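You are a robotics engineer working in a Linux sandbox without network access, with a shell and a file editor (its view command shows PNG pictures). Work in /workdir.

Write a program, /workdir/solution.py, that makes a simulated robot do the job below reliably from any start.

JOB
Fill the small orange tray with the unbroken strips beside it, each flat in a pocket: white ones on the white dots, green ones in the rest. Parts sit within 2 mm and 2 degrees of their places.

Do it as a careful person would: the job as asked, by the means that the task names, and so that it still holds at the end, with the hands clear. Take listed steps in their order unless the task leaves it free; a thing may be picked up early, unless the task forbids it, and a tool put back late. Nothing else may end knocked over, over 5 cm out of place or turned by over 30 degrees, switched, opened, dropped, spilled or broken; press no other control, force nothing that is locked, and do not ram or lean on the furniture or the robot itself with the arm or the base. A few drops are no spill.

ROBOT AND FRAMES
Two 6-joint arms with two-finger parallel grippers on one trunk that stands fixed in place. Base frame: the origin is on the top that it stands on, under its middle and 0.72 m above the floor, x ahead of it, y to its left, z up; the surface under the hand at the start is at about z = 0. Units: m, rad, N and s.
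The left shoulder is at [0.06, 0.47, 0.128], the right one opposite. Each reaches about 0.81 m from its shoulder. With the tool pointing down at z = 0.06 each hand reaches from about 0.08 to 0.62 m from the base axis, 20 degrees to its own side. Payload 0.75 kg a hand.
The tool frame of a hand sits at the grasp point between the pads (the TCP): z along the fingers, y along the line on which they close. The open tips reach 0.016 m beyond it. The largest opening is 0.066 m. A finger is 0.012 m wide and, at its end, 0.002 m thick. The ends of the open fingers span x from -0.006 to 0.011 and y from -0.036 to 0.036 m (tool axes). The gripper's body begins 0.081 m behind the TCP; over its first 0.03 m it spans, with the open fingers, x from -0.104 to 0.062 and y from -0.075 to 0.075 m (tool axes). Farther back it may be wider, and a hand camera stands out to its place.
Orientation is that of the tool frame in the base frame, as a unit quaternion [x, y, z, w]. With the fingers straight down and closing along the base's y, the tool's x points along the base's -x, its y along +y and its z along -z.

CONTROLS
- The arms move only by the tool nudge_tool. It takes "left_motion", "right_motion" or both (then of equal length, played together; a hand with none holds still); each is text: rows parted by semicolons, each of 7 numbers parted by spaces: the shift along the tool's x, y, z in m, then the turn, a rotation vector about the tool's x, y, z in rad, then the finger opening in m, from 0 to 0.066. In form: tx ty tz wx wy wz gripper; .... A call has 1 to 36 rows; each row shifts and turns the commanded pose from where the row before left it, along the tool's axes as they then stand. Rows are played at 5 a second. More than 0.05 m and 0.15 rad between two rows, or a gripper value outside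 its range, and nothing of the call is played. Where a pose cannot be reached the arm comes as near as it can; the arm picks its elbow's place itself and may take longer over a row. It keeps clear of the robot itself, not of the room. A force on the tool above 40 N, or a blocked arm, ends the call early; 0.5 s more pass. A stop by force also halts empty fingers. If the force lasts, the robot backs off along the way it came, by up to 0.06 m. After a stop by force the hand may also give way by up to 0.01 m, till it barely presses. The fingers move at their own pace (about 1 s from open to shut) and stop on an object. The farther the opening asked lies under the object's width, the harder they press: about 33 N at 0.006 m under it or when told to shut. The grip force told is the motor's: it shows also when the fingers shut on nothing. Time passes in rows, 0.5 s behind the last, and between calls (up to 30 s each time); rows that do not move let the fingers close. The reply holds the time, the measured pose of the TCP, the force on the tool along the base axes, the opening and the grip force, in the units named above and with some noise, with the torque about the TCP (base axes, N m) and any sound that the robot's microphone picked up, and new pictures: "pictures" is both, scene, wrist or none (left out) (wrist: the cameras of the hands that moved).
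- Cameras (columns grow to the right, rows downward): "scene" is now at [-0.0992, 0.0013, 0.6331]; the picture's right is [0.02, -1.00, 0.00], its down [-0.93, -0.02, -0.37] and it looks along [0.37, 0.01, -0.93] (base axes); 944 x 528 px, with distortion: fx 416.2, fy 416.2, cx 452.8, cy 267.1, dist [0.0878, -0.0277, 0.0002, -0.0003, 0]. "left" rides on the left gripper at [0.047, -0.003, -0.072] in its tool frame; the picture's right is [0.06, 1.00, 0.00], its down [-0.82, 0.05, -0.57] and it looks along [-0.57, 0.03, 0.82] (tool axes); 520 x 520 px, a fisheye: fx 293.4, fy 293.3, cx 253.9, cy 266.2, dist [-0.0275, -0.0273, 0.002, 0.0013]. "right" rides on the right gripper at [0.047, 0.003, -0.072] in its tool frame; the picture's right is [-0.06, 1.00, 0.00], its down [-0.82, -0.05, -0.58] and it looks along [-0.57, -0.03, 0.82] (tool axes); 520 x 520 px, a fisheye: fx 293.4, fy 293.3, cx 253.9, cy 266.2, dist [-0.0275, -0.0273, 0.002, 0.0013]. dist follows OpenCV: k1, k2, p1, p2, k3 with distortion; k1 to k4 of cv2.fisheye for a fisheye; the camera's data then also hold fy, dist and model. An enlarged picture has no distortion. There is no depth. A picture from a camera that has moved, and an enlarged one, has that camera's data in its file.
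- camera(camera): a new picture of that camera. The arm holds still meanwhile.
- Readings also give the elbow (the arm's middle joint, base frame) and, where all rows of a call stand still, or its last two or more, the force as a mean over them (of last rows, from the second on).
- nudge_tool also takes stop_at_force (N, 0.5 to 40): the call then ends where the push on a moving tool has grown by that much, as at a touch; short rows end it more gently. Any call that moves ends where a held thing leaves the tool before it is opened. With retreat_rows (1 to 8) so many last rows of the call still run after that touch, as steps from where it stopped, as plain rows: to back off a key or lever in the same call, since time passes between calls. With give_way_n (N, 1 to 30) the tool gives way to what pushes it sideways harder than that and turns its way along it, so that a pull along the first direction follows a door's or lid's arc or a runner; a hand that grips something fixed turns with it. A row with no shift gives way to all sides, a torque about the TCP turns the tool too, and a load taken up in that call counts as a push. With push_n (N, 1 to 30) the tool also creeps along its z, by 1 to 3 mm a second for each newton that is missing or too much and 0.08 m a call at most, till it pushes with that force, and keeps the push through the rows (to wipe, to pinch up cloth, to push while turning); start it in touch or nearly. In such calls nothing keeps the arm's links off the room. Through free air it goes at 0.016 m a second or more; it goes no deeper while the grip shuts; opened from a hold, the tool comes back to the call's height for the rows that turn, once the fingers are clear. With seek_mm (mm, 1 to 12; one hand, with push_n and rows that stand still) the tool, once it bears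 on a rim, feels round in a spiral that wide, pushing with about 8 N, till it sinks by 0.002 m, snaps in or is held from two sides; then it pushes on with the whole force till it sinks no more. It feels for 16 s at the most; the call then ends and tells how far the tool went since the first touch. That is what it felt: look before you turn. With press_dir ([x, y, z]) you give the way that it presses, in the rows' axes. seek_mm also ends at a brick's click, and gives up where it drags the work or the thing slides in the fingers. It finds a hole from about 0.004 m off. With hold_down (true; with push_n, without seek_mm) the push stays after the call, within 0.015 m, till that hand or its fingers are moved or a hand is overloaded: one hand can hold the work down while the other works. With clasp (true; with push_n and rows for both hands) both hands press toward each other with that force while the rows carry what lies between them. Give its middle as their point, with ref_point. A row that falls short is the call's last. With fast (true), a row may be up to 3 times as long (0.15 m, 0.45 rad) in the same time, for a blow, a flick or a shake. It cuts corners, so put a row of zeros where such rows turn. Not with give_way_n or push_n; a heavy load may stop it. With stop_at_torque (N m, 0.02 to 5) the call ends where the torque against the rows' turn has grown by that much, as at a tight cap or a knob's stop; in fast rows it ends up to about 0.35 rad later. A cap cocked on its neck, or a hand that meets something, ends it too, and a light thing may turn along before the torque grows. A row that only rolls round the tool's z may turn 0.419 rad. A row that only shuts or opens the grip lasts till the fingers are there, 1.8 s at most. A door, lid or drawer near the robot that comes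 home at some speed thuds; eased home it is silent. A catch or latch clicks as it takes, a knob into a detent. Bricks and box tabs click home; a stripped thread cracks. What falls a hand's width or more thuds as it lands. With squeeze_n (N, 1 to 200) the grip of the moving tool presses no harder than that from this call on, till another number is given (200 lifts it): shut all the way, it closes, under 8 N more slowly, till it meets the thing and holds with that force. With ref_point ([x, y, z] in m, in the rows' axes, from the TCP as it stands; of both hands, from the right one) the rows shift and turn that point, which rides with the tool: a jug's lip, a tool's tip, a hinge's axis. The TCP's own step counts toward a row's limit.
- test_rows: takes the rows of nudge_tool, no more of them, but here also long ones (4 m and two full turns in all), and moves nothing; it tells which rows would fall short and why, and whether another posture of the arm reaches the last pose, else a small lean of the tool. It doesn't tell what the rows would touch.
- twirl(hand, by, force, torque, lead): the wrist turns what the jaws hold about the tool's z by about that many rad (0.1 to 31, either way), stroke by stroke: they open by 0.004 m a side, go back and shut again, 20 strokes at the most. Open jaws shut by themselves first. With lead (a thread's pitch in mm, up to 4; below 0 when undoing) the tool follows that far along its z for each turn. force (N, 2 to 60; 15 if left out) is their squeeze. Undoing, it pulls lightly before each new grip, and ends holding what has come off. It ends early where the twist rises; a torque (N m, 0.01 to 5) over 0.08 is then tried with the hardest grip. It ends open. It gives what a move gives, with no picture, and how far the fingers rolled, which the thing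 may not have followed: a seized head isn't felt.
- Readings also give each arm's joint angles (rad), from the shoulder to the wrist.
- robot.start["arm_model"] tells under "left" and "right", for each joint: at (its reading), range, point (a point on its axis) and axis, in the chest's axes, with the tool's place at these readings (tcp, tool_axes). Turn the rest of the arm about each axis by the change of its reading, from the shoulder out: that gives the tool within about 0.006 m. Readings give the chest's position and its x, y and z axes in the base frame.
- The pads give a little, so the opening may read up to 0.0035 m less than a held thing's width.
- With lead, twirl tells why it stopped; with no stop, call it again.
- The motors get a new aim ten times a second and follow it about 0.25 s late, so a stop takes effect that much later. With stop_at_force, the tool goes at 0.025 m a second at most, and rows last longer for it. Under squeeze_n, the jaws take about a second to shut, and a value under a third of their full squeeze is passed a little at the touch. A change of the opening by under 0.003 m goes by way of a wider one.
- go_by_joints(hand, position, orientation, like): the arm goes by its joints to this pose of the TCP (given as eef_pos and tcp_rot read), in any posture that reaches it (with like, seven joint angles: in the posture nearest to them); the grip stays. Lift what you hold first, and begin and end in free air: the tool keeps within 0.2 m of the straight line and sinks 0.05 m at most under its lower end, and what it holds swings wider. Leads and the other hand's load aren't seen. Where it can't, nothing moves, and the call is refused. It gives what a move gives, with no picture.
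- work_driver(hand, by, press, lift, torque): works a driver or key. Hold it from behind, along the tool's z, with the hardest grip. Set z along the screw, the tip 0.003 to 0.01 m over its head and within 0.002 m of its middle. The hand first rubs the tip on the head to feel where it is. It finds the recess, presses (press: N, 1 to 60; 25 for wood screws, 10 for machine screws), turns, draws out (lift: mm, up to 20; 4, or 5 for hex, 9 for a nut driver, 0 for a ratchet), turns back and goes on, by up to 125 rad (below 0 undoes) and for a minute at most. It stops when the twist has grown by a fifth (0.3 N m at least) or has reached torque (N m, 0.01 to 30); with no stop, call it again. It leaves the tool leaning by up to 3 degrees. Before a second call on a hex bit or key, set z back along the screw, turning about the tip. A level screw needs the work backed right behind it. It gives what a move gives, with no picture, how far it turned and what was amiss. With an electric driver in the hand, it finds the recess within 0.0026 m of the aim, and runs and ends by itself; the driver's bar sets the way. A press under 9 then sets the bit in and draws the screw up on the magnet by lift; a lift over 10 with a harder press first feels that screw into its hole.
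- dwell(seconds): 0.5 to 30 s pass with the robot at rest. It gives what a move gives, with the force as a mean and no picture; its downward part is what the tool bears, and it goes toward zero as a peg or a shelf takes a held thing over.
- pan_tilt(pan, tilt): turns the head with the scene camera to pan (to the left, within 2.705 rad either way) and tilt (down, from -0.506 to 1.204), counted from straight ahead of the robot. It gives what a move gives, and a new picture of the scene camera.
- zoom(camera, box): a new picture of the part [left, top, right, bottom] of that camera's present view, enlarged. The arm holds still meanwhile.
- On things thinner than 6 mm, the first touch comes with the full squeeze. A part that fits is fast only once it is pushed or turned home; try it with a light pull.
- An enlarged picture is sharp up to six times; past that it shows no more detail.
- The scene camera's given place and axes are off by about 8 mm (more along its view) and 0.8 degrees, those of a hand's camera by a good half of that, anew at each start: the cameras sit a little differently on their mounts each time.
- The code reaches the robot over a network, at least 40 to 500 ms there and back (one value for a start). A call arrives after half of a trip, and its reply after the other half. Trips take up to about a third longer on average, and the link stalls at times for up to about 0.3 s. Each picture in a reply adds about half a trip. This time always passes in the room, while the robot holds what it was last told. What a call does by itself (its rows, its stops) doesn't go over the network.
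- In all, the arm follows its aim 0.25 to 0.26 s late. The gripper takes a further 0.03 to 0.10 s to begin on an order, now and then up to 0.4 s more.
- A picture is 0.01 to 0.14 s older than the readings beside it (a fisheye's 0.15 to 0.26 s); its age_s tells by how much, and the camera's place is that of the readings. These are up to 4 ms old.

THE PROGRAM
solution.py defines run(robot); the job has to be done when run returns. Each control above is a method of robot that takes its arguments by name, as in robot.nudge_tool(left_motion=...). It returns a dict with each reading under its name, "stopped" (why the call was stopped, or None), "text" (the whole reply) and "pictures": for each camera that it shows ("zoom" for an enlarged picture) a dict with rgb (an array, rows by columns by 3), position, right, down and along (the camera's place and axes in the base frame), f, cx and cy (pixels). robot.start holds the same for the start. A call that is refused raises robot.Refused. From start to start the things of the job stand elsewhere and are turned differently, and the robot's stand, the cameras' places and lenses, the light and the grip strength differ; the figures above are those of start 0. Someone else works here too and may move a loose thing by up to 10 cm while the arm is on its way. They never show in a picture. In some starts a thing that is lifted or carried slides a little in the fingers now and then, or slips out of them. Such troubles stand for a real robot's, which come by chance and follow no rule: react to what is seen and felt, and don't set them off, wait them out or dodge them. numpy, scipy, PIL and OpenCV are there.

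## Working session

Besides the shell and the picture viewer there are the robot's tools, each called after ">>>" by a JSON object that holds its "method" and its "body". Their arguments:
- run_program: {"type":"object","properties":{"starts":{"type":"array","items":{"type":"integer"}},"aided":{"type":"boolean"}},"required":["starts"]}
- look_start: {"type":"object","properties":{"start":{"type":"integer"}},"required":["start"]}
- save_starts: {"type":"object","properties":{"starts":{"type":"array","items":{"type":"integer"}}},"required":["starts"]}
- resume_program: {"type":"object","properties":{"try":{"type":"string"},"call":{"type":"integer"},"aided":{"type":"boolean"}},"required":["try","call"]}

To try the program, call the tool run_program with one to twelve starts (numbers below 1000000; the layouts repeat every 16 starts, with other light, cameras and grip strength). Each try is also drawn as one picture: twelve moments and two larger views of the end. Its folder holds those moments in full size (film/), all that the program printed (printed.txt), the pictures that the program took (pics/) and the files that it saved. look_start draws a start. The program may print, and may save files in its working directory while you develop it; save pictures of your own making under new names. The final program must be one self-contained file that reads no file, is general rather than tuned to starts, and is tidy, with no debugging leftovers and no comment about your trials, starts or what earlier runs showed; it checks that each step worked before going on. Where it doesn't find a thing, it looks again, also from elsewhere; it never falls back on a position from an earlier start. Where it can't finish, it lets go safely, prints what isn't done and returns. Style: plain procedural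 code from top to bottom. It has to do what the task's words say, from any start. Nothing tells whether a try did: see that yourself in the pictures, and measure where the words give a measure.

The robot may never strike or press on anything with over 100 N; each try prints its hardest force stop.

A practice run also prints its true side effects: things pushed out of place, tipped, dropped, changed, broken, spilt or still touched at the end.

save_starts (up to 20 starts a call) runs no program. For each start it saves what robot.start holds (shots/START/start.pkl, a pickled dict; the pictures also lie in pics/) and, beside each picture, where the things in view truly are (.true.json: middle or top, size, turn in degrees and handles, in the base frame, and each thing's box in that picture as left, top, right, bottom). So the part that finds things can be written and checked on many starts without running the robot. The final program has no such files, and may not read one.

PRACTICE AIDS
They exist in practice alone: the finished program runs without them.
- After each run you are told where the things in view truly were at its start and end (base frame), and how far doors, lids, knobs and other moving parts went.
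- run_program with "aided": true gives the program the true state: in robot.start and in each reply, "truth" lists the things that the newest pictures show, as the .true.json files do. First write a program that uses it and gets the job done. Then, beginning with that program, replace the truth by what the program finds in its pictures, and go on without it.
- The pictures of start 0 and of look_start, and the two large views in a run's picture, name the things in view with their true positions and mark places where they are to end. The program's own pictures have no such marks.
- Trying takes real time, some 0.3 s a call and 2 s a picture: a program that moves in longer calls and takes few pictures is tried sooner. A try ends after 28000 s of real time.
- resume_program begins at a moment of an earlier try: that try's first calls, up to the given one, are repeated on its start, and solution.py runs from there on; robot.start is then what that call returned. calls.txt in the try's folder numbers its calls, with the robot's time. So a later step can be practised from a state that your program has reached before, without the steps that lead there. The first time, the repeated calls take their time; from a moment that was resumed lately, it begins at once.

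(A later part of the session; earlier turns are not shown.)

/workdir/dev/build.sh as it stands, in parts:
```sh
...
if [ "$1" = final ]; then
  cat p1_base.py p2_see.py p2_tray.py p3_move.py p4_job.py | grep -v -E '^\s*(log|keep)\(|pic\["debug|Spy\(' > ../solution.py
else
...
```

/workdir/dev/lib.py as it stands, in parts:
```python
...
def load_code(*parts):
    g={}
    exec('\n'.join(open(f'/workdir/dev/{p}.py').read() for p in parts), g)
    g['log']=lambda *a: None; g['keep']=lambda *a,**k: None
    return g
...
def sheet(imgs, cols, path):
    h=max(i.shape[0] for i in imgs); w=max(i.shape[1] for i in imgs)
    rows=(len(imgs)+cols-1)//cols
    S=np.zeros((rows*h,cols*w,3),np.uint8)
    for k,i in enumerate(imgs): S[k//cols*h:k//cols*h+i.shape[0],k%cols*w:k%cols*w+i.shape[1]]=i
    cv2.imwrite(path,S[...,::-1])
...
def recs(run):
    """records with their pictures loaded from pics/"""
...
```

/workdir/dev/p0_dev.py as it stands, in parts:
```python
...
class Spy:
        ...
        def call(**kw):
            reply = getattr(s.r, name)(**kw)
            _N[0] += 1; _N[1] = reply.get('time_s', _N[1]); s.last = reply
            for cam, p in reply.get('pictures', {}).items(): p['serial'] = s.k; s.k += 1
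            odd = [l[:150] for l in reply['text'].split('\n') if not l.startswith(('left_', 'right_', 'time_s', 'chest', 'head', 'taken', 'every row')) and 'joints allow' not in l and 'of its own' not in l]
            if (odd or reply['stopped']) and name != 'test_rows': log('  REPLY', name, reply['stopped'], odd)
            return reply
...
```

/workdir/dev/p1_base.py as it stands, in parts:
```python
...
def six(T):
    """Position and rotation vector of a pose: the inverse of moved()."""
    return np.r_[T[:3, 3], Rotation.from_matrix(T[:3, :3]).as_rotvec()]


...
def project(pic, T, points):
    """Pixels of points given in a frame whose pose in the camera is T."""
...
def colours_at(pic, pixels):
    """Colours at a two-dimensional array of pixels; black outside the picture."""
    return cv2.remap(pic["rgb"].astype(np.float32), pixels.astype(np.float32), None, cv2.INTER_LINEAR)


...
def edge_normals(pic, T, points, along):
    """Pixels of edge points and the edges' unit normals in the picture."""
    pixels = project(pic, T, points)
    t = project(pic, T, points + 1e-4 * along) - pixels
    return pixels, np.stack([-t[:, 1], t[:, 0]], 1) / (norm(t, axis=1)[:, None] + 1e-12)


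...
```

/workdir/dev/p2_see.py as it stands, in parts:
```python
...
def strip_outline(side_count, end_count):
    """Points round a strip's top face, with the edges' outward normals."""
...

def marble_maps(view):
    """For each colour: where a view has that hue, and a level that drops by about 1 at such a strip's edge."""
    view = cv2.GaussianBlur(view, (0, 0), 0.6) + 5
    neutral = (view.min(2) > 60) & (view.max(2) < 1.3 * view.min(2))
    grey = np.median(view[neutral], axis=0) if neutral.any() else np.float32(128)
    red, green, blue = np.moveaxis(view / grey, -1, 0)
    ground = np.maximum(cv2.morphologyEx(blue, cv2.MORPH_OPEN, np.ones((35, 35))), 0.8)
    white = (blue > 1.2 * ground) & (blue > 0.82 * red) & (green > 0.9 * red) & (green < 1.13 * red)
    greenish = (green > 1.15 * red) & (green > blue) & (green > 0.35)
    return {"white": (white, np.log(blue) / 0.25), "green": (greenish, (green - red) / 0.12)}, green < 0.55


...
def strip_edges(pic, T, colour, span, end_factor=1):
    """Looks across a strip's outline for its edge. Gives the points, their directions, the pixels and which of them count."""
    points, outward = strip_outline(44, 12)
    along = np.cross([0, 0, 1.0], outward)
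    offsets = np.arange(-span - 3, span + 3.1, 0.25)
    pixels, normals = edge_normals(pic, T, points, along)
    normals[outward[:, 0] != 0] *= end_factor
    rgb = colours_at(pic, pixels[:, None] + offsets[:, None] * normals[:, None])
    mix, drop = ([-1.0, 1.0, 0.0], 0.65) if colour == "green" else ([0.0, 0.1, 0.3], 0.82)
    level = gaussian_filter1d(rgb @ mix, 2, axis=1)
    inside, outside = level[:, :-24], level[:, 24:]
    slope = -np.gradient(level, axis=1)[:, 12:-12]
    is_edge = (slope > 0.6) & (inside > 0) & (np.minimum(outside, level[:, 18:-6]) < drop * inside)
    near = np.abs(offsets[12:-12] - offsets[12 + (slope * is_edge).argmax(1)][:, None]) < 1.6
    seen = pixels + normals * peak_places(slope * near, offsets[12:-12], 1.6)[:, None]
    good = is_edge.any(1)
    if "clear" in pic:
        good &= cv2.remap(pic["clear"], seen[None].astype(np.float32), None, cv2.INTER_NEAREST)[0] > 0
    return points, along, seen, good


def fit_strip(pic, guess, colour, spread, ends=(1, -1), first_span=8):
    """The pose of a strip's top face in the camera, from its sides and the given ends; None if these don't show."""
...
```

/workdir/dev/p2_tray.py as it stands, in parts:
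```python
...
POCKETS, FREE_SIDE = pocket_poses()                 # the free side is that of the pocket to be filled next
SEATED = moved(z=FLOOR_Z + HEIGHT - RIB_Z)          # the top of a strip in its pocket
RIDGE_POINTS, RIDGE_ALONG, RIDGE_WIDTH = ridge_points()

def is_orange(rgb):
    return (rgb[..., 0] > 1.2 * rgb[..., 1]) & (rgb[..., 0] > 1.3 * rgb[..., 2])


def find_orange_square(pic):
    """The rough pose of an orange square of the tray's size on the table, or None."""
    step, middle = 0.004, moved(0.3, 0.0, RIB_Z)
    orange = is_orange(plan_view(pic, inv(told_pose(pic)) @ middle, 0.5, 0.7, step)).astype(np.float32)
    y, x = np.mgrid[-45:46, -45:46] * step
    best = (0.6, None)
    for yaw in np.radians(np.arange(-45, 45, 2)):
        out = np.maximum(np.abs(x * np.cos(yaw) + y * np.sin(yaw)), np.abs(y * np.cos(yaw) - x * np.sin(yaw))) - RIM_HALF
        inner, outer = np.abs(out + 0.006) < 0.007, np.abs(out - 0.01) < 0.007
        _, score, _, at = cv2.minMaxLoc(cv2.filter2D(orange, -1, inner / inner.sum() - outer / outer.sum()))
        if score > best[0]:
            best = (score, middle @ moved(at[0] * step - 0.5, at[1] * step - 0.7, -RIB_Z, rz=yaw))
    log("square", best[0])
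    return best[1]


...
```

```bash
cd /workdir && for s in 8 12; do echo $s; grep -E "corner|laid|TROUBLE|REPLY" runs/014_start$s/out.txt | grep -v survey | cut -c1-150; done
```

```text
8
[24 42s]   corner [-4.  -1.1 20. ] tilt [150.3  66.8 -27.9] grip [30.  -0.2 -2.8  0.1 41.6 -0.8]
[27 48s]   corner [0.5 0.2 0.9] tilt [159.7 150.4 -30.7] grip [29.9  0.  -2.6 -0.  26.4  1.7]
[29 53s]   corner [ 0.6  0.6 -1.2] tilt [ 6.3 55.6 -9.5] grip [ 29.8  -0.1  -2.5  -0.2 -35.5  -9.9]
[33 58s]   laid 0 green [ 1.4  0.3  0.7  0.5 78.5  7.9]
[33 58s] TROUBLE the strip doesn't lie flat in its pocket
[52 100s]   corner [-4.3  0.  20. ] tilt [151.3 106.4 -20.7] grip [29.8 -0.1 -3.7  0.1 30.2  4.9]
[56 107s]   corner [0.2 0.1 0.2] tilt [158.2 157.9 -33.4] grip [29.6 -0.  -3.4 -0.5  7.8  4.7]
[58 111s]   corner [-0.4  0.4 -0.4] tilt [  4.5  22.2 -11.4] grip [ 29.8   0.   -3.8  -0.7 -19.5  -1.3]
[62 116s]   laid 0 green [ 0.4 -0.1  0.4  0.3 32.2 10.8]
[62 116s] TROUBLE the strip doesn't lie flat in its pocket
[78 145s]   corner [-4.9 -4.9 19.1] tilt [161.8 114.3 -29.7] grip [29.4 -0.1 -3.8  0.2 28.7 -0.4]
[81 151s]   corner [ 0.2 -0.  -0.1] tilt [160.3 157.7 -27.1] grip [29.2  0.  -3.5  0.2  6.   1.1]
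[83 155s]   corner [ 0.5  0.2 -0.5] tilt [ 6.3 18.3 -7.4] grip [ 29.3  -0.1  -3.8   0.3 -16.7  -3.7]
[87 160s]   laid 0 green [ 0.2 -0.4  0.6  0.8 36.4 -1.3]
[87 160s] TROUBLE the strip doesn't lie flat in its pocket
[127 244s]   corner [-4.  -1.6 17.6] tilt [147.8 128.  -29. ] grip [28.5 -0.2 -4.9 -0.3 16.9 -3.8]
[130 250s]   corner [ 0.  -1.8 -0. ] tilt [161.1 137.8 -37. ] grip [28.5 -0.1 -5.  -0.5 11.4 -4.2]
[132 252s]   corner [ 0.3 -1.7  0.9] tilt [161.5 129.2 -36.4] grip [28.5 -0.1 -5.  -0.3 16.1 -3.2]
[134 255s]   corner [ 0.3 -0.7  0.8] tilt [161.1 139.4 -36.7] grip [28.5 -0.1 -4.9 -0.4 10.4 -2.9]
[136 258s]   corner [ 0.4 -0.4  0.9] tilt [161.7 133.4 -30.7] grip [28.5 -0.1 -5.  -0.8 12.6 -2. ]
[136 258s] TROUBLE the strip's corner doesn't find the pocket
[166 318s]   corner [-5.1 -5.6 18.9] tilt [157.1  90.9 -27.9] grip [27.6 -0.  -5.  -0.1 49.3  3.2]
[171 327s]   corner [ 0.  -1.7  0.1] tilt [160.3 149.1 -43. ] grip [27.5 -0.1 -4.7 -0.3 32.   0.3]
[173 330s]   corner [0.3 0.  0.3] tilt [159.3 140.8 -29.3] grip [27.4  0.1 -4.5 -0.4 19.   3.2]
[175 334s]   corner [-0.4 -0.6  0.2] tilt [ 7.5 22.8 -0.2] grip [ 27.4  -0.1  -4.7  -0.5 -14.2  -2.3]
[179 340s]   laid 0 green [-0.2 -0.5  0.5  0.6 36.3  0.3]
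[179 340s] TROUBLE the strip doesn't lie flat in its pocket
[221 427s]   corner [-5.6 -3.4 15.1] tilt [151.6 127.2 -30.8] grip [31.5 -0.1 -5.5  0.6 14.5 -1.4]
[229 439s]   corner [-1.6 -1.9  0.2] tilt [157.  140.  -34.4] grip [31.4 -0.1 -5.2  0.7  4.5 -1.2]
[231 442s]   corner [-1.5 -1.8  0.6] tilt [162.7 128.  -35.6] grip [31.4 -0.1 -5.3  0.7  6.1 -1.7]
[233 445s]   corner [-1.6 -1.9  0.3] tilt [162.1 134.8 -34.9] grip [31.4 -0.1 -5.3  0.6  2.7 -2. ]
[235 448s]   corner [-1.5 -1.8  0.8] tilt [164.6 127.8 -39.8] grip [31.4 -0.1 -5.3  1.1  5.5 -2.1]
[235 448s] TROUBLE the strip's corner doesn't find the pocket
12
[23 40s]   corner [-3.4 -3.3 20.7] tilt [154.1 132.6 -28. ] grip [ 27.6   0.   -4.2  -0.6 -12.6  -3.6]
[27 47s]   corner [0.4 0.2 0.6] tilt [158.3 143.7 -28.5] grip [ 27.5   0.1  -4.1  -1.  -21.5  -2. ]
[29 51s]   corner [0.4 0.4 1.4] tilt [ 2.8 -1.3 -0.6] grip [ 27.6   0.   -4.2  -0.8 -25.2  -3.4]
[33 56s]   laid 0 green [ 1.4  0.5  2.  -0.2 51.9  3.9]
[33 56s] TROUBLE the strip doesn't lie flat in its pocket
[50 85s]   corner [-2.9 -4.1 21.2] tilt [155.2 123.7 -33.6] grip [29.3  0.  -3.4 -0.   1.2 -0.1]
[54 92s]   corner [0.5 0.2 0.6] tilt [160.1 131.4 -28.9] grip [29.3  0.1 -3.4  0.   1.4  1.1]
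[56 96s]   corner [0.8 0.5 0. ] tilt [ 2.3 -0.8 -5.2] grip [29.3  0.1 -3.4  0.   1.3 -3.6]
[60 101s]   laid 0 green [ 0.8  0.3  0.2  0.1 24.9  6.8]
[81 141s]   corner [-6.6 -4.  21.3] tilt [151.5 130.9 -24.7] grip [28.7  0.2 -3.3  0.9 -3.2  5.2]
[86 149s]   corner [2.5 1.4 2.5] tilt [150.7 124.6 -26.1] grip [28.7  0.3 -3.3  2.  -4.3  6.9]
[90 155s]   corner [2.7 2.3 1.9] tilt [149.7 125.5 -33.4] grip [28.7  0.1 -3.2  2.8 -5.2  4.3]
[94 162s]   corner [2.7 1.8 2. ] tilt [149.  119.8 -31.7] grip [28.7  0.2 -3.2  3.4 -6.1  6.6]
[98 168s]   corner [3.7 1.7 3.4] tilt [147.9 117.9 -26.3] grip [28.7  0.2 -3.3  4.3 -1.6  6.8]
[98 168s] TROUBLE the strip's corner doesn't find the pocket
[128 220s]   corner [-8.  -3.4 19.8] tilt [156.  123.2 -30.6] grip [28.5  0.2 -4.6  0.4  7.6 -0. ]
[136 231s]   corner [0.5 0.2 0.8] tilt [154.2 137.3 -26.7] grip [28.5  0.1 -4.6  1.4 -1.   1.1]
[138 235s]   corner [0.4 0.5 0.8] tilt [  2.5 -24.8  -4.9] grip [29.   0.1 -5.1  1.6 17.  -3.7]
[142 240s]   laid 1 white [  0.4   0.4  -0.4   1.  -13.5   7.5]
[156 265s]   corner [-6.7 -3.1 21.6] tilt [149.9 113.1 -23.1] grip [29.9  0.1 -3.3  0.6  6.5 13. ]
[164 277s]   corner [1.1 2.5 2.3] tilt [149.5 128.9 -28.8] grip [29.8  0.3 -3.3  1.3  1.  13.6]
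[167 282s]   corner [2.2 2.7 1.8] tilt [150.2 123.2 -32.7] grip [29.8  0.2 -3.3  1.6 -0.1 12.2]
[171 288s]   corner [2.8 2.3 3.1] tilt [148.8 118.7 -29.5] grip [29.9  0.2 -3.3  2.2  4.  10.2]
[174 294s]   corner [2.2 2.  3. ] tilt [146.1 119.8 -29.8] grip [29.9  0.1 -3.4  3.   6.1  8.4]
[174 294s] TROUBLE the strip's corner doesn't find the pocket
[202 349s]   corner [-3.9 -1.3 20.2] tilt [151.8 122.6 -26.1] grip [ 27.3  -0.   -4.1  -0.4 -21.7  -0.5]
[206 356s]   corner [0.6 0.3 1.4] tilt [158.2 141.5 -21.8] grip [ 27.1   0.   -4.   -0.5 -30.7   0.2]
[208 360s]   corner [1.6 0.7 2. ] tilt [ 8.  -0.8 -6.7] grip [ 27.2   0.1  -4.   -0.5 -31.4  -5.3]
[212 365s]   laid 2 green [ 1.5  0.5  1.8 -0.  -7.4  8.9]
[212 365s] TROUBLE the strip doesn't lie flat in its pocket
[231 398s]   corner [-2.9 -2.8 20.4] tilt [152.4 131.9 -36.6] grip [ 30.    0.   -4.5  -0.    0.1 -10. ]
[237 407s]   corner [0.4 0.4 1.6] tilt [159.  136.3 -17.5] grip [29.9  0.  -4.4  0.   0.2 -7.5]
[239 411s]   corner [0.5 0.5 1.3] tilt [11.5 -2.4 -0.7] grip [ 30.    0.1  -4.5   0.    0.2 -13. ]
[243 416s]   laid 2 green [ 0.7  0.6  0.4 -1.1 21.5 -2.1]
[258 443s]   corner [-8.4 -4.4 20.6] tilt [149.3 134.2 -42. ] grip [ 30.2   0.2  -3.4   0.9 -10.3  -5.2]
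[266 456s]   corner [1.1 0.7 2.2] tilt [150.5 129.8 -26.5] grip [ 30.2   0.1  -3.3   2.8 -17.   -3.2]
[274 467s]   corner [2.1 2.2 2.7] tilt [147.8 118.  -32.2] grip [ 30.2   0.1  -3.4   4.5 -12.   -2.5]
[282 478s]   corner [1.6 1.4 2.5] tilt [149.  124.4 -27.8] grip [ 30.2   0.1  -3.4   5.8 -12.    0.6]
[290 490s]   corner [0.5 0.3 1.1] tilt [150.8 124.8 -29.1] grip [ 30.2   0.2  -3.4   7.1 -10.4   2.2]
[292 494s]   corner [0.6 0.6 0. ] tilt [ 4.7 -5.5 -6.9] grip [ 30.5   0.1  -3.7   7.1 -14.1  -5.3]
[296 499s]   laid 3 white [-0.4 -0.2 -0.1  0.2  1.2  2.9]
[310 532s]   corner [-2.7  1.  20.3] tilt [151.6 143.9 -24.2] grip [ 28.    0.1  -3.1  -0.1 -39.5   3.7]
[315 540s]   corner [0.5 0.2 1.1] tilt [156.6 141.8 -17.6] grip [ 27.9   0.1  -3.1   0.  -46.7   3. ]
[317 544s]   corner [0.7 0.5 0.6] tilt [ 5.4 -2.5 -3.6] grip [ 28.1   0.1  -3.1  -0.2 -46.8  -8.1]
[321 549s]   laid 4 green [ 0.8  0.5  0.6 -0.8 31.4  1.9]
[321 549s] TROUBLE the strip doesn't lie flat in its pocket
[339 580s]   corner [-4.  -3.9 20.1] tilt [150.4 129.8 -29. ] grip [29.8  0.  -4.1 -0.   1.5 -0.4]
[344 588s]   corner [-0.1  0.   0.6] tilt [155.1 132.  -13. ] grip [29.7  0.1 -4.  -0.   1.7  3.6]
[346 592s]   corner [0.4 0.5 0.7] tilt [ 8.3 -7.6 -0.3] grip [29.8  0.  -4.1 -0.   1.5 -8.7]
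[350 597s]   laid 4 green [ 0.9  0.6  0.6 -0.9 43.9 -0.3]
[350 597s] TROUBLE the strip doesn't lie flat in its pocket
```

```bash
cd /workdir/dev && cat > show.py <<'E'
"""usage: show.py run call[,call...] [crop x0 y0 x1 y1 scale cols]: wrist pictures with the fitted strip and tray"""
from lib import *
globals().update(load_code('p1_base','p2_see','p2_tray'))
run=sys.argv[1]; calls=[int(c) for c in sys.argv[2].split(',')]
x0,y0,x1,y1,sc,cols=map(int,sys.argv[3:9]) if len(sys.argv)>3 else (0,0,520,520,1,3)
plain=len(sys.argv)>9
R=recs(run); imgs=[]
for c in calls:
    rs=[(t,d) for t,n,d in R if n==c and 'pic' in d]
    pic=rs[0][1]['pic']
    im=cv2.resize(pic['rgb'][y0:y1,x0:x1],None,fx=sc,fy=sc,interpolation=cv2.INTER_CUBIC)
    def dots(P,col):
        for u,v in P: cv2.circle(im,(int(((u-x0+.5)*sc-.5)*16),int(((v-y0+.5)*sc-.5)*16)),12,col,-1,cv2.LINE_AA,4)
    for t,d in rs:
        if plain: break
        if t=='wstrip': dots(project(pic,d['T'] if d['T'] is not None else d['guess'],strip_outline(14,4)[0]),(255,255,0) if d['T'] is not None else (255,0,255))
        if t in('wtray','tray'): dots(project(pic,d['T'],RIDGE_POINTS),(0,0,255))
    cv2.putText(im,str(c),(3,14),0,0.5,(255,255,255),1)
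    imgs.append(im)
sheet(imgs,cols,'/workdir/dev/v.png')
E
python show.py 014_start5 29,31,35,59,63 200 0 320 260 3 5
```

```text
(no output)
```

View /workdir/dev/v.png

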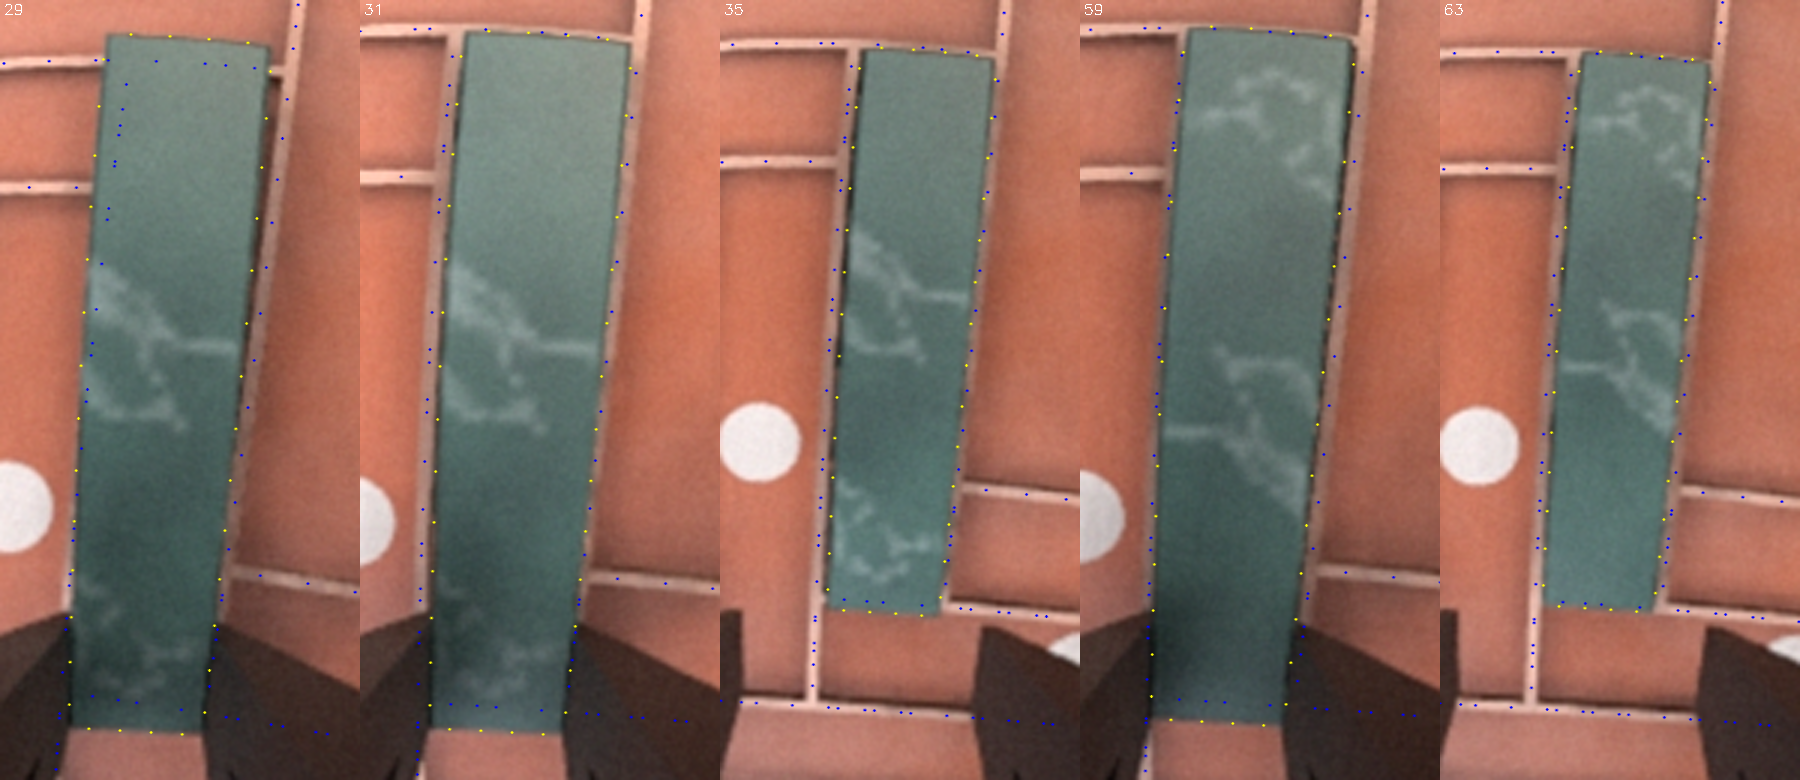

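```bash
cd /workdir/dev && grep -E "corner|laid" ../runs/014_start5/out.txt | grep -v survey | tail -12 | cut -c1-140; python - <<'E'
from lib import *
globals().update(load_code('p1_base','p2_see','p2_tray'))
import matplotlib
E
python - <<'E'
import sys; sys.path.insert(0,'/workdir/dev')
from lib import *
globals().update(load_code('p1_base','p2_see','p2_tray'))
R=recs('014_start5')
d=[d for t,n,d in R if n==35 and t=='wstrip'][0]
pic=d['pic'];T=d['T']
points,outward=strip_outline(44,12); along=np.cross([0,0,1.],outward)
px,nr=edge_normals(pic,T,points,along); off=np.arange(-5,5.1,0.5)
rgb=colours_at(pic,px[:,None]+off[:,None]*nr[:,None])
np.set_printoptions(precision=0)
for a,b in ((1,6),(20,25),(38,43),(57,62),(76,81),(94,99),(44,56),(100,112)):
    print(a,b,points[a]*1e3); print(rgb[a:b].mean(0).T.astype(int))
E
```

```text
[169 316s]   corner [-3.5 -2.6 16.1] tilt [146.7 119.8 -42.2] grip [ 30.1  -0.   -4.1  -0.   12.2 -11.2]
[176 327s]   corner [-0.2 -1.8 -0.3] tilt [157.5 125.5 -26.6] grip [30.  -0.1 -4.1 -0.3 16.6 -9.2]
[178 330s]   corner [-0.2 -1.8 -0.2] tilt [160.  137.1 -35.4] grip [29.9 -0.1 -4.  -0.9 12.8 -8.4]
[180 332s]   corner [ 0.2 -0.7 -0. ] tilt [150.9 128.9 -27. ] grip [29.9 -0.1 -4.  -1.2 11.4 -7.2]
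[182 335s]   corner [ 0.2 -0.3  0.2] tilt [154.8 127.4 -32.4] grip [30.  -0.1 -4.1 -1.3 13.8 -6.8]
[184 339s]   corner [ 0.1 -0.5 -0.9] tilt [-0.1 48.5  2.4] grip [ 29.7  -0.1  -3.8  -1.3 -48.6  -1.8]
[188 344s]   laid 0 green [ 0.5 -0.4  0.5  0.7 38.2 -2.6]
[208 388s]   corner [-3.6  0.1 20. ] tilt [145.   86.2 -29.4] grip [31.1 -0.1 -1.9  0.3 62.4 -6.5]
[214 397s]   corner [ 0.1 -1.5 -0.9] tilt [150.5 133.6 -34.1] grip [31.  -0.1 -1.5  0.2 57.2 -6.5]
[216 400s]   corner [ 0.1 -0.2 -1.2] tilt [149.6 133.5 -29.9] grip [30.9 -0.  -1.5 -0.1 53.  -5.1]
[218 404s]   corner [ 0.  -0.6 -1.6] tilt [ 3.3 67.3  2.7] grip [ 30.7  -0.   -1.4   0.3 -29.2  -0.9]
[222 409s]   laid 0 green [ -0.4  -0.7   0.6  -1.8 -41.8 -15.6]
1 6 [-32.   7.   0.]
[[116 116 116 116 115 112 106 102 102 110 125 139 149 155 157 158 156 154 154 155 156]
 [129 129 130 130 128 124 116 107 101 102 109 115 118 119 117 114 109 104 100  98  97]
 [121 121 122 122 121 116 108  99  92  93  98 104 106 106 104 100  94  88  84  81  80]]
20 25 [-2.  7.  0.]
[[ 84  85  86  87  88  88  89  92  96 104 116 129 139 147 152 154 152 150 147 147 148]
 [107 107 108 109 109 107 106 104 103 103 106 110 112 113 112 108 102  95  89  86  85]
 [103 103 104 105 104 103 100  98  96  95  97 100 102 101  99  94  87  79  72  68  67]]
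38 43 [26.  7.  0.]
[[ 93  93  94  94  93  93  93  93  94  98 104 113 122 131 136 139 141 143 144 145 146]
 [120 120 120 121 120 118 116 113 109 106 104 104 105 105 104 102  98  95  93  91  91]
 [117 117 117 117 117 115 113 109 105 101  98  97  96  96  94  91  87  83  81  79  78]]
57 62 [-32.  -7.   0.]
[[109 110 110 110 107 100  88  77  70  71  87 112 137 155 164 169 171 171 170 168 165]
 [126 127 127 126 123 114 100  85  72  64  72  89 107 120 126 128 127 124 120 115 110]
 [121 121 121 121 118 109  96  80  66  57  64  79  96 107 112 112 111 109 105 100  94]]
76 81 [-2. -7.  0.]
[[ 99  99  99  98  97  96  92  85  77  68  66  75  93 117 141 155 164 167 169 169 168]
 [121 121 121 119 117 114 108  98  85  71  62  63  74  92 110 121 127 127 126 122 117]
 [117 117 117 116 114 111 106  95  82  67  57  57  67  84 100 110 115 115 112 107 100]]
94 99 [26. -7.  0.]
[[104 106 108 109 109 107 103  96  88  85  83  88  98 115 136 158 177 186 190 188 185]
 [130 132 134 135 135 131 125 114 100  90  82  78  81  92 108 127 142 148 148 144 137]
 [129 130 132 132 132 129 123 111  98  87  78  73  75  85  99 117 132 138 138 132 124]]
44 56 [36. -5.  0.]
[[ 91  91  91  92  93  95  98 103 110 120 130 141 150 156 160 163 165 166 168 169 170]
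 [118 118 118 118 118 118 117 115 113 111 108 106 104 102 100 100 100 100 101 102 103]
 [117 117 116 116 116 116 114 111 108 104 100  96  93  89  87  86  85  85  86  87  87]]
100 112 [-36.  -5.   0.]
[[118 118 118 118 119 119 119 118 117 122 139 158 169 174 174 169 165 164 165 167 171]
 [131 131 131 131 131 130 126 120 113 111 120 130 135 134 129 120 112 108 107 107 109]
 [124 124 124 124 124 122 118 112 103  99 107 117 120 118 113 103  96  92  90  91  92]]Traceback (most recent call last):
  File "<stdin>", line 3, in <module>
ModuleNotFoundError: No module named 'matplotlib'
```

```bash
cd /workdir/dev && python - <<'E'
s=open('p2_see.py').read()
old=s[s.index("    mix, drop = ("):s.index("    inside, outside = level[:, :-24]")]
new='''    red, green, blue = np.moveaxis(gaussian_filter1d(rgb, 2, axis=1), -1, 0)
    if colour == "green":       # a level that is zero on the ribs, or else on the table, in light and shade alike
        level, drop = green - red * np.where(is_orange(rgb).any(1), 0.74, 1.0)[:, None], 0.6
    else:
        level, drop = 0.1 * green + 0.3 * blue, 0.82
'''
s=s.replace(old,new)
t=open('p2_tray.py').read()
o=t[t.index("def is_orange"):t.index("def find_orange_square")]
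open('p2_tray.py','w').write(t.replace(o,''))
s=s.replace("def marble_maps",o+"def marble_maps")
open('p2_see.py','w').write(s)
E
cat > t_refit.py <<'E'
from lib import *
globals().update(load_code('p1_base','p2_see','p2_tray'))
for run in sys.argv[1:]:
    R=recs(run); print(run)
    trays={n:d for t,n,d in R if t=='wtray'}
    line=''
    for t,n,d in R:
        if t=='wstrip' and n in trays and len(d['ends'])==2:
            T=fit_strip(d['pic'],d['guess'],d['colour'],d['spread'],d['ends'])
            if T is None: line+=f' {n}:None'; continue
            X=inv(trays[n]['T'])@T
            i=min(range(15),key=lambda i:norm((inv(POCKETS[i])@X)[:2,3]))
            v=six(inv(POCKETS[i]@SEATED)@X)*1e3
            c=six(T)*1e3
            if c[2]>88: print(line,f'\n     {n} {d["colour"]} LAID {i}',v[[0,1,2,4,5]]); line=''
            else: line+=f' {n}:[z{c[2]:.1f} p{np.arcsin(T[2,0])*1e3:.0f}|{v[4]:.0f}]'
    print(line)
E
python t_refit.py 014_start5 014_start8 014_start12
```

```text
014_start5
 23:[z73.4 p590|116] 27:[z73.5 p604|118] 29:[z73.4 p603|111] 31:[z73.2 p573|-71] 
     35 green LAID 0 [  0.4   0.4  -1.1 -28.9   4.2]
 54:[z73.9 p580|113] 57:[z73.9 p600|129] 59:[z72.5 p581|-47] 
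     63 green LAID 0 [ -0.8   0.1  -0.8 -51.1   1.7]
 108:[z75.7 p554|90] 112:[z75.7 p574|118] 114:[z75.7 p573|106] 116:[z75.2 p591|-19] 
     120 green LAID 0 [  0.3   0.2  -1.  -35.5   1.6]
 169:[z73.8 p562|78] 176:[z74.0 p567|93] 178:[z74.1 p576|109] 180:[z74.0 p575|99] 182:[z74.1 p581|106] 184:[z73.2 p577|-39] 188:[z87.9 p560|-61] 208:[z74.9 p499|32] 214:[z76.6 p534|108] 216:[z76.5 p537|108] 218:[z74.7 p537|-40] 
     222 green LAID 0 [ -0.9  -0.9   0.3 -86.  -22.9]

014_start8
 24:[z86.8 p518|20] 27:[z86.6 p488|58] 29:[z84.9 p697|110] 
     33 green LAID 0 [  1.8   0.6   0.7 107.4   2. ]
 52:[z85.7 p499|30] 56:[z85.8 p533|92] 58:[z85.1 p546|-58] 
     62 green LAID 0 [ -0.7   0.1  -1.2 -95.   10.6]
 78:[z86.0 p527|63] 81:[z85.9 p521|78] 83:[z85.6 p550|-55] 
     87 green LAID 0 [ -0.5  -0.4  -1.5 -68.7  -9.2]
 127:[z85.3 p546|84] 130:[z85.3 p551|93] 132:[z85.3 p555|93] 134:[z85.2 p566|109] 136:[z85.2 p545|84] 166:[z86.2 p505|39] 171:[z86.4 p527|102] 173:[z86.4 p516|69] 175:[z86.0 p510|-88] 
     179 green LAID 0 [ -1.1  -0.5  -1.4 -74.7  -8.4]
 221:[z83.1 p536|71] 229:[z83.2 p553|91] 231:[z83.1 p552|79] 233:[z83.1 p556|87] 235:[z83.1 p555|81]
014_start12
 23:[z67.7 p581|89] 27:[z67.7 p614|125] 29:[z67.4 p552|-86] 33:[z85.3 p577|-59] 50:None 54:None 56:None 60:[z84.5 p552|-57] 81:[z72.2 p619|131] 86:[z72.2 p620|125] 90:[z72.2 p621|125] 94:[z72.2 p622|120] 98:[z72.2 p617|118] 128:[z71.4 p608|123] 136:[z71.3 p616|137] 138:[z71.0 p598|-25] 142:[z85.2 p613|-14] 156:[z71.9 p585|89] 164:[z71.9 p594|109] 167:[z71.9 p596|104] 171:[z71.9 p596|103] 174:[z71.8 p593|103] 202:[z67.4 p600|90] 206:[z67.9 p624|123] 208:[z68.1 p588|-56] 212:[z84.7 p548|-92] 231:None 237:None 239:None 243:[z82.1 p577|-40] 258:[z71.1 p626|134] 266:[z71.0 p632|130] 274:[z71.0 p627|118] 282:[z71.0 p627|124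] 290:[z71.1 p626|125] 292:[z70.5 p629|-6] 296:[z85.0 p640|1] 310:None 315:[z67.6 p637|121] 317:None 321:[z81.5 p574|-86] 339:None 344:None 346:None 350:[z81.0 p574|-44]
```

```bash
cd /workdir/dev && cat > unroll.py <<'E'
"""rectified, cross-stretched views of strips with found edge points"""
from lib import *
globals().update(load_code('p1_base','p2_see','p2_tray'))
imgs=[]
for spec in sys.argv[1:]:
    run,cs=spec.split(':'); R=recs(run)
    for c in map(int,cs.split(',')):
        d=[d for t,n,d in R if n==c and t=='wstrip'][0]; pic=d['pic']; T0=d['T'] if d['T'] is not None else d['guess']
        fit_strip(pic,d['guess'],d['colour'],d['spread'],d['ends'])
        seen,good,T,_=pic['debug']
        ys=np.arange(-0.012,0.012,0.0001); xs=np.arange(-0.040,0.040,0.000125)
        y,x=np.meshgrid(ys,xs); G=project(pic,T0,np.stack([x,y,0*x],-1))
        im=np.clip(cv2.remap(pic['rgb'],G.astype(np.float32),None,cv2.INTER_CUBIC)*1.15,0,255).astype(np.uint8)
        from scipy.spatial import cKDTree
        idx=cKDTree(G.reshape(-1,2)).query(seen)[1]
        for i,g in zip(idx,good): cv2.circle(im,(int(i%len(ys)),int(i//len(ys))),1,(255,255,0) if g else (0,0,255),-1)
        cv2.putText(im,run[-2:]+' '+str(c),(3,14),0,0.5,(255,255,255),1)
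        imgs.append(im)
sheet(imgs,7,'v.png')
E
python unroll.py 014_start5:31,63 014_start8:24,62 014_start12:54,212,296
```

```text
(no output)
```

View /workdir/dev/v.png

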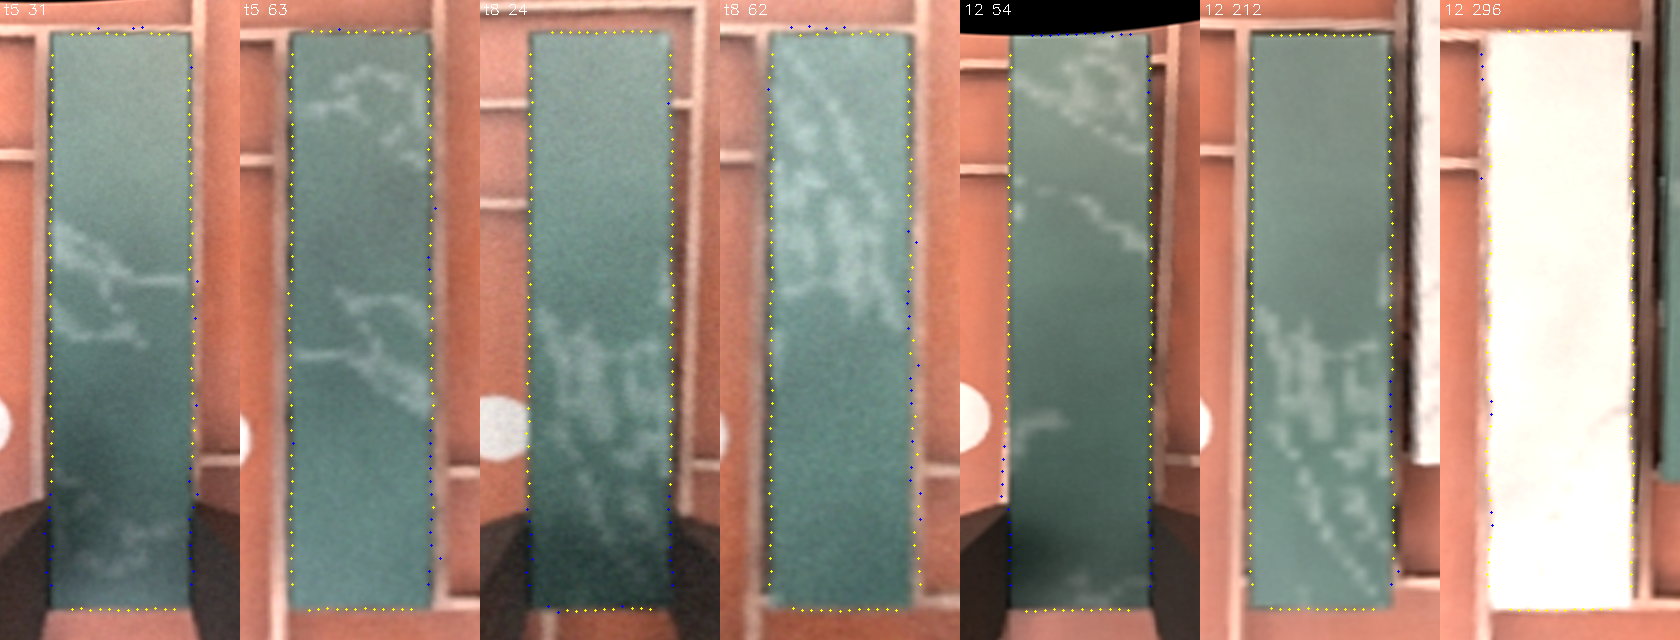

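```bash
cd /workdir/dev && python - <<'E'
from lib import *
globals().update(load_code('p1_base','p2_see','p2_tray'))
np.set_printoptions(precision=0)
for run,c,segs in (('014_start8',24,((0,3),(18,24),(56,59),(100,112))),('014_start12',23,((0,2),(18,24),(66,72))),('014_start5',23,((18,24),(100,112)))):
  R=recs(run)
  d=[d for t,n,d in R if n==c and t=='wstrip'][0]
  pic=d['pic'];T=d['T']
  points,outward=strip_outline(44,12); along=np.cross([0,0,1.],outward)
  px,nr=edge_normals(pic,T,points,along); off=np.arange(-4,4.1,0.5)
  rgb=colours_at(pic,px[:,None]+off[:,None]*nr[:,None])
  for a,b in segs:
    print(run,a,b,points[a]*1e3,px[a]); m=rgb[a:b].mean(0); print(np.vstack([m.T,m@[.299,.587,.114]]).astype(int))
E
```

```text
014_start8 0 3 [-33.   7.   0.] [297.  44.]
[[132 133 132 129 126 122 122 128 137 146 154 159 162 164 165 165 165]
 [147 148 147 144 137 129 122 119 119 121 122 122 121 121 121 120 120]
 [139 139 138 135 128 120 113 109 109 109 110 109 108 108 107 106 106]
 [142 142 141 138 133 126 121 120 123 127 130 131 132 132 133 132 132]]
014_start8 18 24 [-5.  7.  0.] [291. 123.]
[[100 103 105 107 107 107 105 103 101  98  97  98 100 104 112 123 137]
 [124 126 127 128 125 121 114 105  94  83  74  67  65  66  73  85 100]
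 [118 120 121 122 119 114 107  97  85  74  64  57  53  55  61  72  86]
 [116 118 120 121 119 116 111 103  95  86  80  75  74  76  83  95 109]]
014_start8 56 59 [-33.  -7.   0.] [251.  40.]
[[125 125 124 122 118 114 115 125 144 165 183 195 200 203 203 203 202]
 [140 139 138 135 127 118 112 112 119 129 138 142 143 142 142 140 139]
 [134 133 131 128 121 111 104 102 109 118 126 129 128 125 124 122 122]
 [135 134 133 130 124 116 112 115 125 139 150 157 159 158 158 157 156]]
014_start8 100 112 [-36.  -5.   0.] [258.  33.]
[[133 133 133 134 135 135 135 137 146 159 170 176 178 176 172 166 159]
 [147 148 148 147 144 139 132 126 124 127 128 127 125 122 118 113 108]
 [141 141 141 140 137 132 124 115 113 114 114 113 110 107 104 100  95]
 [142 142 143 142 141 137 132 128 129 135 139 140 139 136 133 127 122]]
014_start12 0 2 [-33.   7.   0.] [284.  13.]
[[118 118 117 111 102  95  94 111 140 165 183 190 194 195 195 195 194]
 [127 127 127 120 107  94  84  90 105 117 125 125 124 123 121 121 121]
 [115 115 115 108  96  81  70  75  88  99 105 104 102 100  99  98  98]
 [123 123 123 116 104  93  85  95 113 129 140 142 142 142 141 140 140]]
014_start12 18 24 [-5.  7.  0.] [277. 110.]
[[ 77  77  77  77  76  77  81  89 103 119 132 140 145 147 147 147 146]
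 [ 96  96  96  94  90  86  81  79  81  85  86  85  84  82  81  81  80]
 [ 88  88  87  85  81  76  71  67  67  69  69  67  65  63  62  61  61]
 [ 89  89  89  88  85  82  80  81  86  93  98 100 100  99  99  98  98]]
014_start12 66 72 [-18.  -7.   0.] [221.  62.]
[[107 107 107 105 102  99 103 114 134 158 177 188 193 196 197 197 198]
 [124 124 123 120 113 105 100 100 107 118 125 126 126 125 124 123 124]
 [115 115 114 110 103  94  88  87  92 101 106 106 104 102 101 101 101]
 [118 118 117 114 109 102  99 103 113 128 138 142 143 143 143 143 143]]
014_start5 18 24 [-5.  7.  0.] [281. 114.]
[[ 81  82  82  81  80  80  81  84  89  94  99 103 105 106 107 111 117]
 [102 103 102 100  96  92  86  81  77  72  68  66  65  64  64  67  74]
 [ 98  99  98  96  92  86  79  73  68  63  59  55  53  51  52  55  61]
 [ 95  96  95  94  91  87  84  81  79  78  76  76  76  75  76  79  85]]
014_start5 100 112 [-36.  -5.   0.] [243.  11.]
[[125 125 125 125 124 121 116 112 112 117 124 134 148 169 198 225 242]
 [138 138 138 137 134 127 115 103  94  89  87  91 100 118 145 170 187]
 [129 129 129 127 124 117 105  92  83  77  75  77  85 102 127 151 166]
 [133 133 133 132 130 124 114 104  98  96  97 102 113 132 159 184 201]]
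```

```bash
cd /workdir/dev && python - <<'E'
s=open('p2_see.py').read()
old=s[s.index("    red, green, blue = np.moveaxis(gaussian_filter1d"):s.index("    inside, outside = level[:, :-24]")]
new='''    mix, drop = ([-1.0, 1.0, 0.0], 0.65) if colour == "green" else ([0.0, 0.1, 0.3], 0.82)
    level = gaussian_filter1d(rgb @ mix, 2, axis=1)
'''
open('p2_see.py','w').write(s.replace(old,new))
E
sed -n '/pocket 1 1/,/pocket 1 2/p' ../runs/014_start12/out.txt | cut -c1-130 | head -70; sed -n '/pocket 3 1/,/pocket 4 1/p' ../runs/014_start12/out.txt | grep -E "settle|corner|tray" | cut -c1-100
```

```text
[60 101s] === pocket 1 1
[61 101s] pick right white [ 217.5 -164.     8.   209.4] cost 0.04 True [29.   0.  -4.3  0.  -0.   0. ]
[64 114s] fingers 0.8833333333333333 [  43.5    6.5  -67.  -471.7 -500.1 1565.4]
[66 117s]    tray 550 (535, 534, 558, 550) [  8.7  -6.6  -2.2 -48.9 -15.1  32.4]
[66 117s] offset [  4.5 -35.2  52.9  27.8 -61.4  29.5]
[68 119s]    tray 487 (473, 471, 496, 487) [-0.3  0.2  1.1 -0.1 -0.6  0.4]
[68 119s] offset [  3.3 -34.1  55.2  28.5 -64.7  28.5]
[70 124s]   near [array([-2.,  2.,  0.])]
[70 124s]    strip 2 [100. 100. 100. 100.] [ -0.1  -1.2  -2.5  -0.6  23.1 -17.1]
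[72 128s]    settle [-0.1 -0.   0.7]
[73 128s]    strip 2 [ 97.7  95.5 100.  100. ] [-0.4 -0.1  1.4 -0.8 -5.6  1.3]
[73 128s]   grip miss [-0.4  0.1  2.2]
[74 130s]    settle [-0.2  0.2 -0.5]
[75 130s]    strip 2 [100.   95.5 100.  100. ] [ 0.2  0.1 -0.5  0.8  0.4 -0.1]
[75 130s]   grip miss [ 0.   0.2 -1. ]
[77 132s]   gap 0.0134
[81 141s]    strip 2 [ 68.2  65.9  58.3 100. ] [-0.3 -0.   0.2 -0.9  2.8 -5.2]
[81 141s]    tray 358 (334, 334, 372, 358) [ 0.9  2.7  1.8  0.9 -0.5  0.1]
[81 141s]   corner [-6.6 -4.  21.3] tilt [151.5 130.9 -24.7] grip [28.7  0.2 -3.3  0.9 -3.2  5.2]
[82 143s]    settle [ 0.5 -1.1 -1.5]
[83 144s]    settle [-0.3 -0.4 -3.3]
[84 146s]    settle [-0.2 -0.4  0.7]
[86 149s]    strip 2 [ 63.6  75.   91.7 100. ] [-0.  -0.   0.1 -1.1  1.1 -1.7]
[86 149s]    tray 305 (281, 280, 311, 305) [ 0.   1.1  0.4 -0.6 -0.2  1.1]
[86 149s]   corner [2.5 1.4 2.5] tilt [150.7 124.6 -26.1] grip [28.7  0.3 -3.3  2.  -4.3  6.9]
[87 150s]    settle [-0.5  0.5  1.9]
[88 152s]    settle [-0.8  0.5 -0.4]
[90 155s]    strip 2 [ 68.2  70.5  83.3 100. ] [ 0.   0.1 -0.  -0.8  0.9  2.7]
[90 155s]    tray 300 (281, 281, 306, 300) [ 0.1  0.3  0.2  0.6 -0.2  1.7]
[90 155s]   corner [2.7 2.3 1.9] tilt [149.7 125.5 -33.4] grip [28.7  0.1 -3.2  2.8 -5.2  4.3]
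[91 157s]    settle [0.1 0.7 2.5]
[92 158s]    settle [ 0.2  0.1 -0.8]
[94 162s]    strip 2 [ 61.4  79.5  75.  100. ] [ 0.  -0.  -0.1 -0.6  1.  -2.3]
[94 162s]    tray 298 (277, 277, 306, 298) [-0.  -0.  -0.1 -1.4 -1.1 -0.6]
[94 162s]   corner [2.7 1.8 2. ] tilt [149.  119.8 -31.7] grip [28.7  0.2 -3.2  3.4 -6.1  6.6]
[95 164s]    settle [-0.4  0.7  1.3]
[96 165s]    settle [-0.3  0.8 -0. ]
[98 168s]    strip 2 [ 68.2  72.7  91.7 100. ] [-0.  -0.  -0.  -0.9 -4.5 -0.2]
[98 168s]    tray 305 (283, 282, 312, 305) [-0.1  0.1 -0.1  0.6  1.1 -0.8]
[98 168s]   corner [3.7 1.7 3.4] tilt [147.9 117.9 -26.3] grip [28.7  0.2 -3.3  4.3 -1.6  6.8]
[98 168s] TROUBLE the strip's corner doesn't find the pocket
[101 175s] square 0.9826062917709351
[102 175s] tray 611
[102 175s]   check 0 [0.4 0.3 5.3]
[103 175s] survey [164.6   4.8   6.1] 1 laid gwgwggwgwggwgwg [('w', 256.0, 186.0, 1.0), ('w', 196.0, -216.0, 1.0), ('w', 96.0, -19
[104 175s] put down [ 215. -180.    8.    0.   -0.   -0.]
[112 194s] square 0.9866947531700134
[113 194s] tray 613
[113 194s]   check 0 [0.4 0.3 5.3]
[114 194s] survey [164.6   4.8   6. ] 1 laid gwgwggwgwggwgwg [('w', 256.0, 186.0, 1.0), ('w', 220.0, -178.0, 1.0), ('w', 196.0, -2
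[114 194s] === pocket 1 2
[249 430s]    settle [ 1.  -1.5  1. ]
[251 432s]    settle [-0.8  0.5 -0.5]
[258 443s]    tray 291 (253, 252, 318, 291) [ 0.6  3.5  2.   0.2 -3.   1.1]
[258 443s]   corner [-8.4 -4.4 20.6] tilt [149.3 134.2 -42. ] grip [ 30.2   0.2  -3.4   0.9 -10.3  -
[259 445s]    settle [ 0.9  0.  -4.1]
[260 447s]    settle [-0.3  0.5 -3.9]
[261 448s]    settle [ 0.5  0.4 -1.6]
[262 450s]    settle [-1.2  0.2 -1.4]
[263 451s]    settle [ 1.2 -1.7  2. ]
[264 452s]    settle [ 0.7  0.2 -0.5]
[266 456s]    tray 242 (207, 207, 255, 242) [-0.2  0.6  0.5  1.2  0.8  1.4]
[266 456s]   corner [1.1 0.7 2.2] tilt [150.5 129.8 -26.5] grip [ 30.2   0.1  -3.3   2.8 -17.   -3.2
[267 457s]    settle [ 1.2 -0.4  1.2]
[268 458s]    settle [1.  0.3 1.3]
[269 460s]    settle [ 1.6 -0.4 -1.8]
[270 461s]    settle [-0.3  0.3 -4.1]
[271 462s]    settle [-1.6  0.2 -4. ]
[272 464s]    settle [-0.2  0.5  2. ]
[274 467s]    tray 241 (208, 208, 253, 241) [ 0.1  0.1 -0.2 -0.8  0.2  0.2]
[274 467s]   corner [2.1 2.2 2.7] tilt [147.8 118.  -32.2] grip [ 30.2   0.1  -3.4   4.5 -12.   -2.5
[275 468s]    settle [ 2.1 -0.2  0.7]
[276 470s]    settle [ 1.5 -0.  -0.3]
[277 471s]    settle [ 0.1 -0.1 -3.1]
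[278 472s]    settle [-0.6  0.3 -2.6]
[279 474s]    settle [-1.5  0.7 -2.7]
[280 475s]    settle [ 1.9 -0.6  5.1]
[282 478s]    tray 240 (207, 207, 255, 240) [-0.  -0.2  0.   0.3 -0.3 -0.4]
[282 478s]   corner [1.6 1.4 2.5] tilt [149.  124.4 -27.8] grip [ 30.2   0.1  -3.4   5.8 -12.    0.6
[283 480s]    settle [ 0.8 -0.5  2.6]
[284 481s]    settle [ 0.5 -0.3  2.7]
[285 482s]    settle [ 1.1 -0.6  1.7]
[286 484s]    settle [ 0.3 -0.3 -1.6]
[287 485s]    settle [-0.2 -0.  -1.6]
[288 486s]    settle [-1.2  0.3 -1.6]
[290 490s]    tray 238 (201, 201, 249, 238) [-0.1 -0.1  0.  -0.7 -0.1  1.6]
[290 490s]   corner [0.5 0.3 1.1] tilt [150.8 124.8 -29.1] grip [ 30.2   0.2  -3.4   7.1 -10.4   2.2
[292 494s]    tray 207 (189, 188, 222, 207) [-1.  -1.1 -0.6 -0.5  1.8  0.1]
[292 494s]   corner [0.6 0.6 0. ] tilt [ 4.7 -5.5 -6.9] grip [ 30.5   0.1  -3.7   7.1 -14.1  -5.3]
[296 499s]    tray 274 (254, 253, 292, 274) [-1.  -1.2 -1.   1.4  2.9 -1.3]
```

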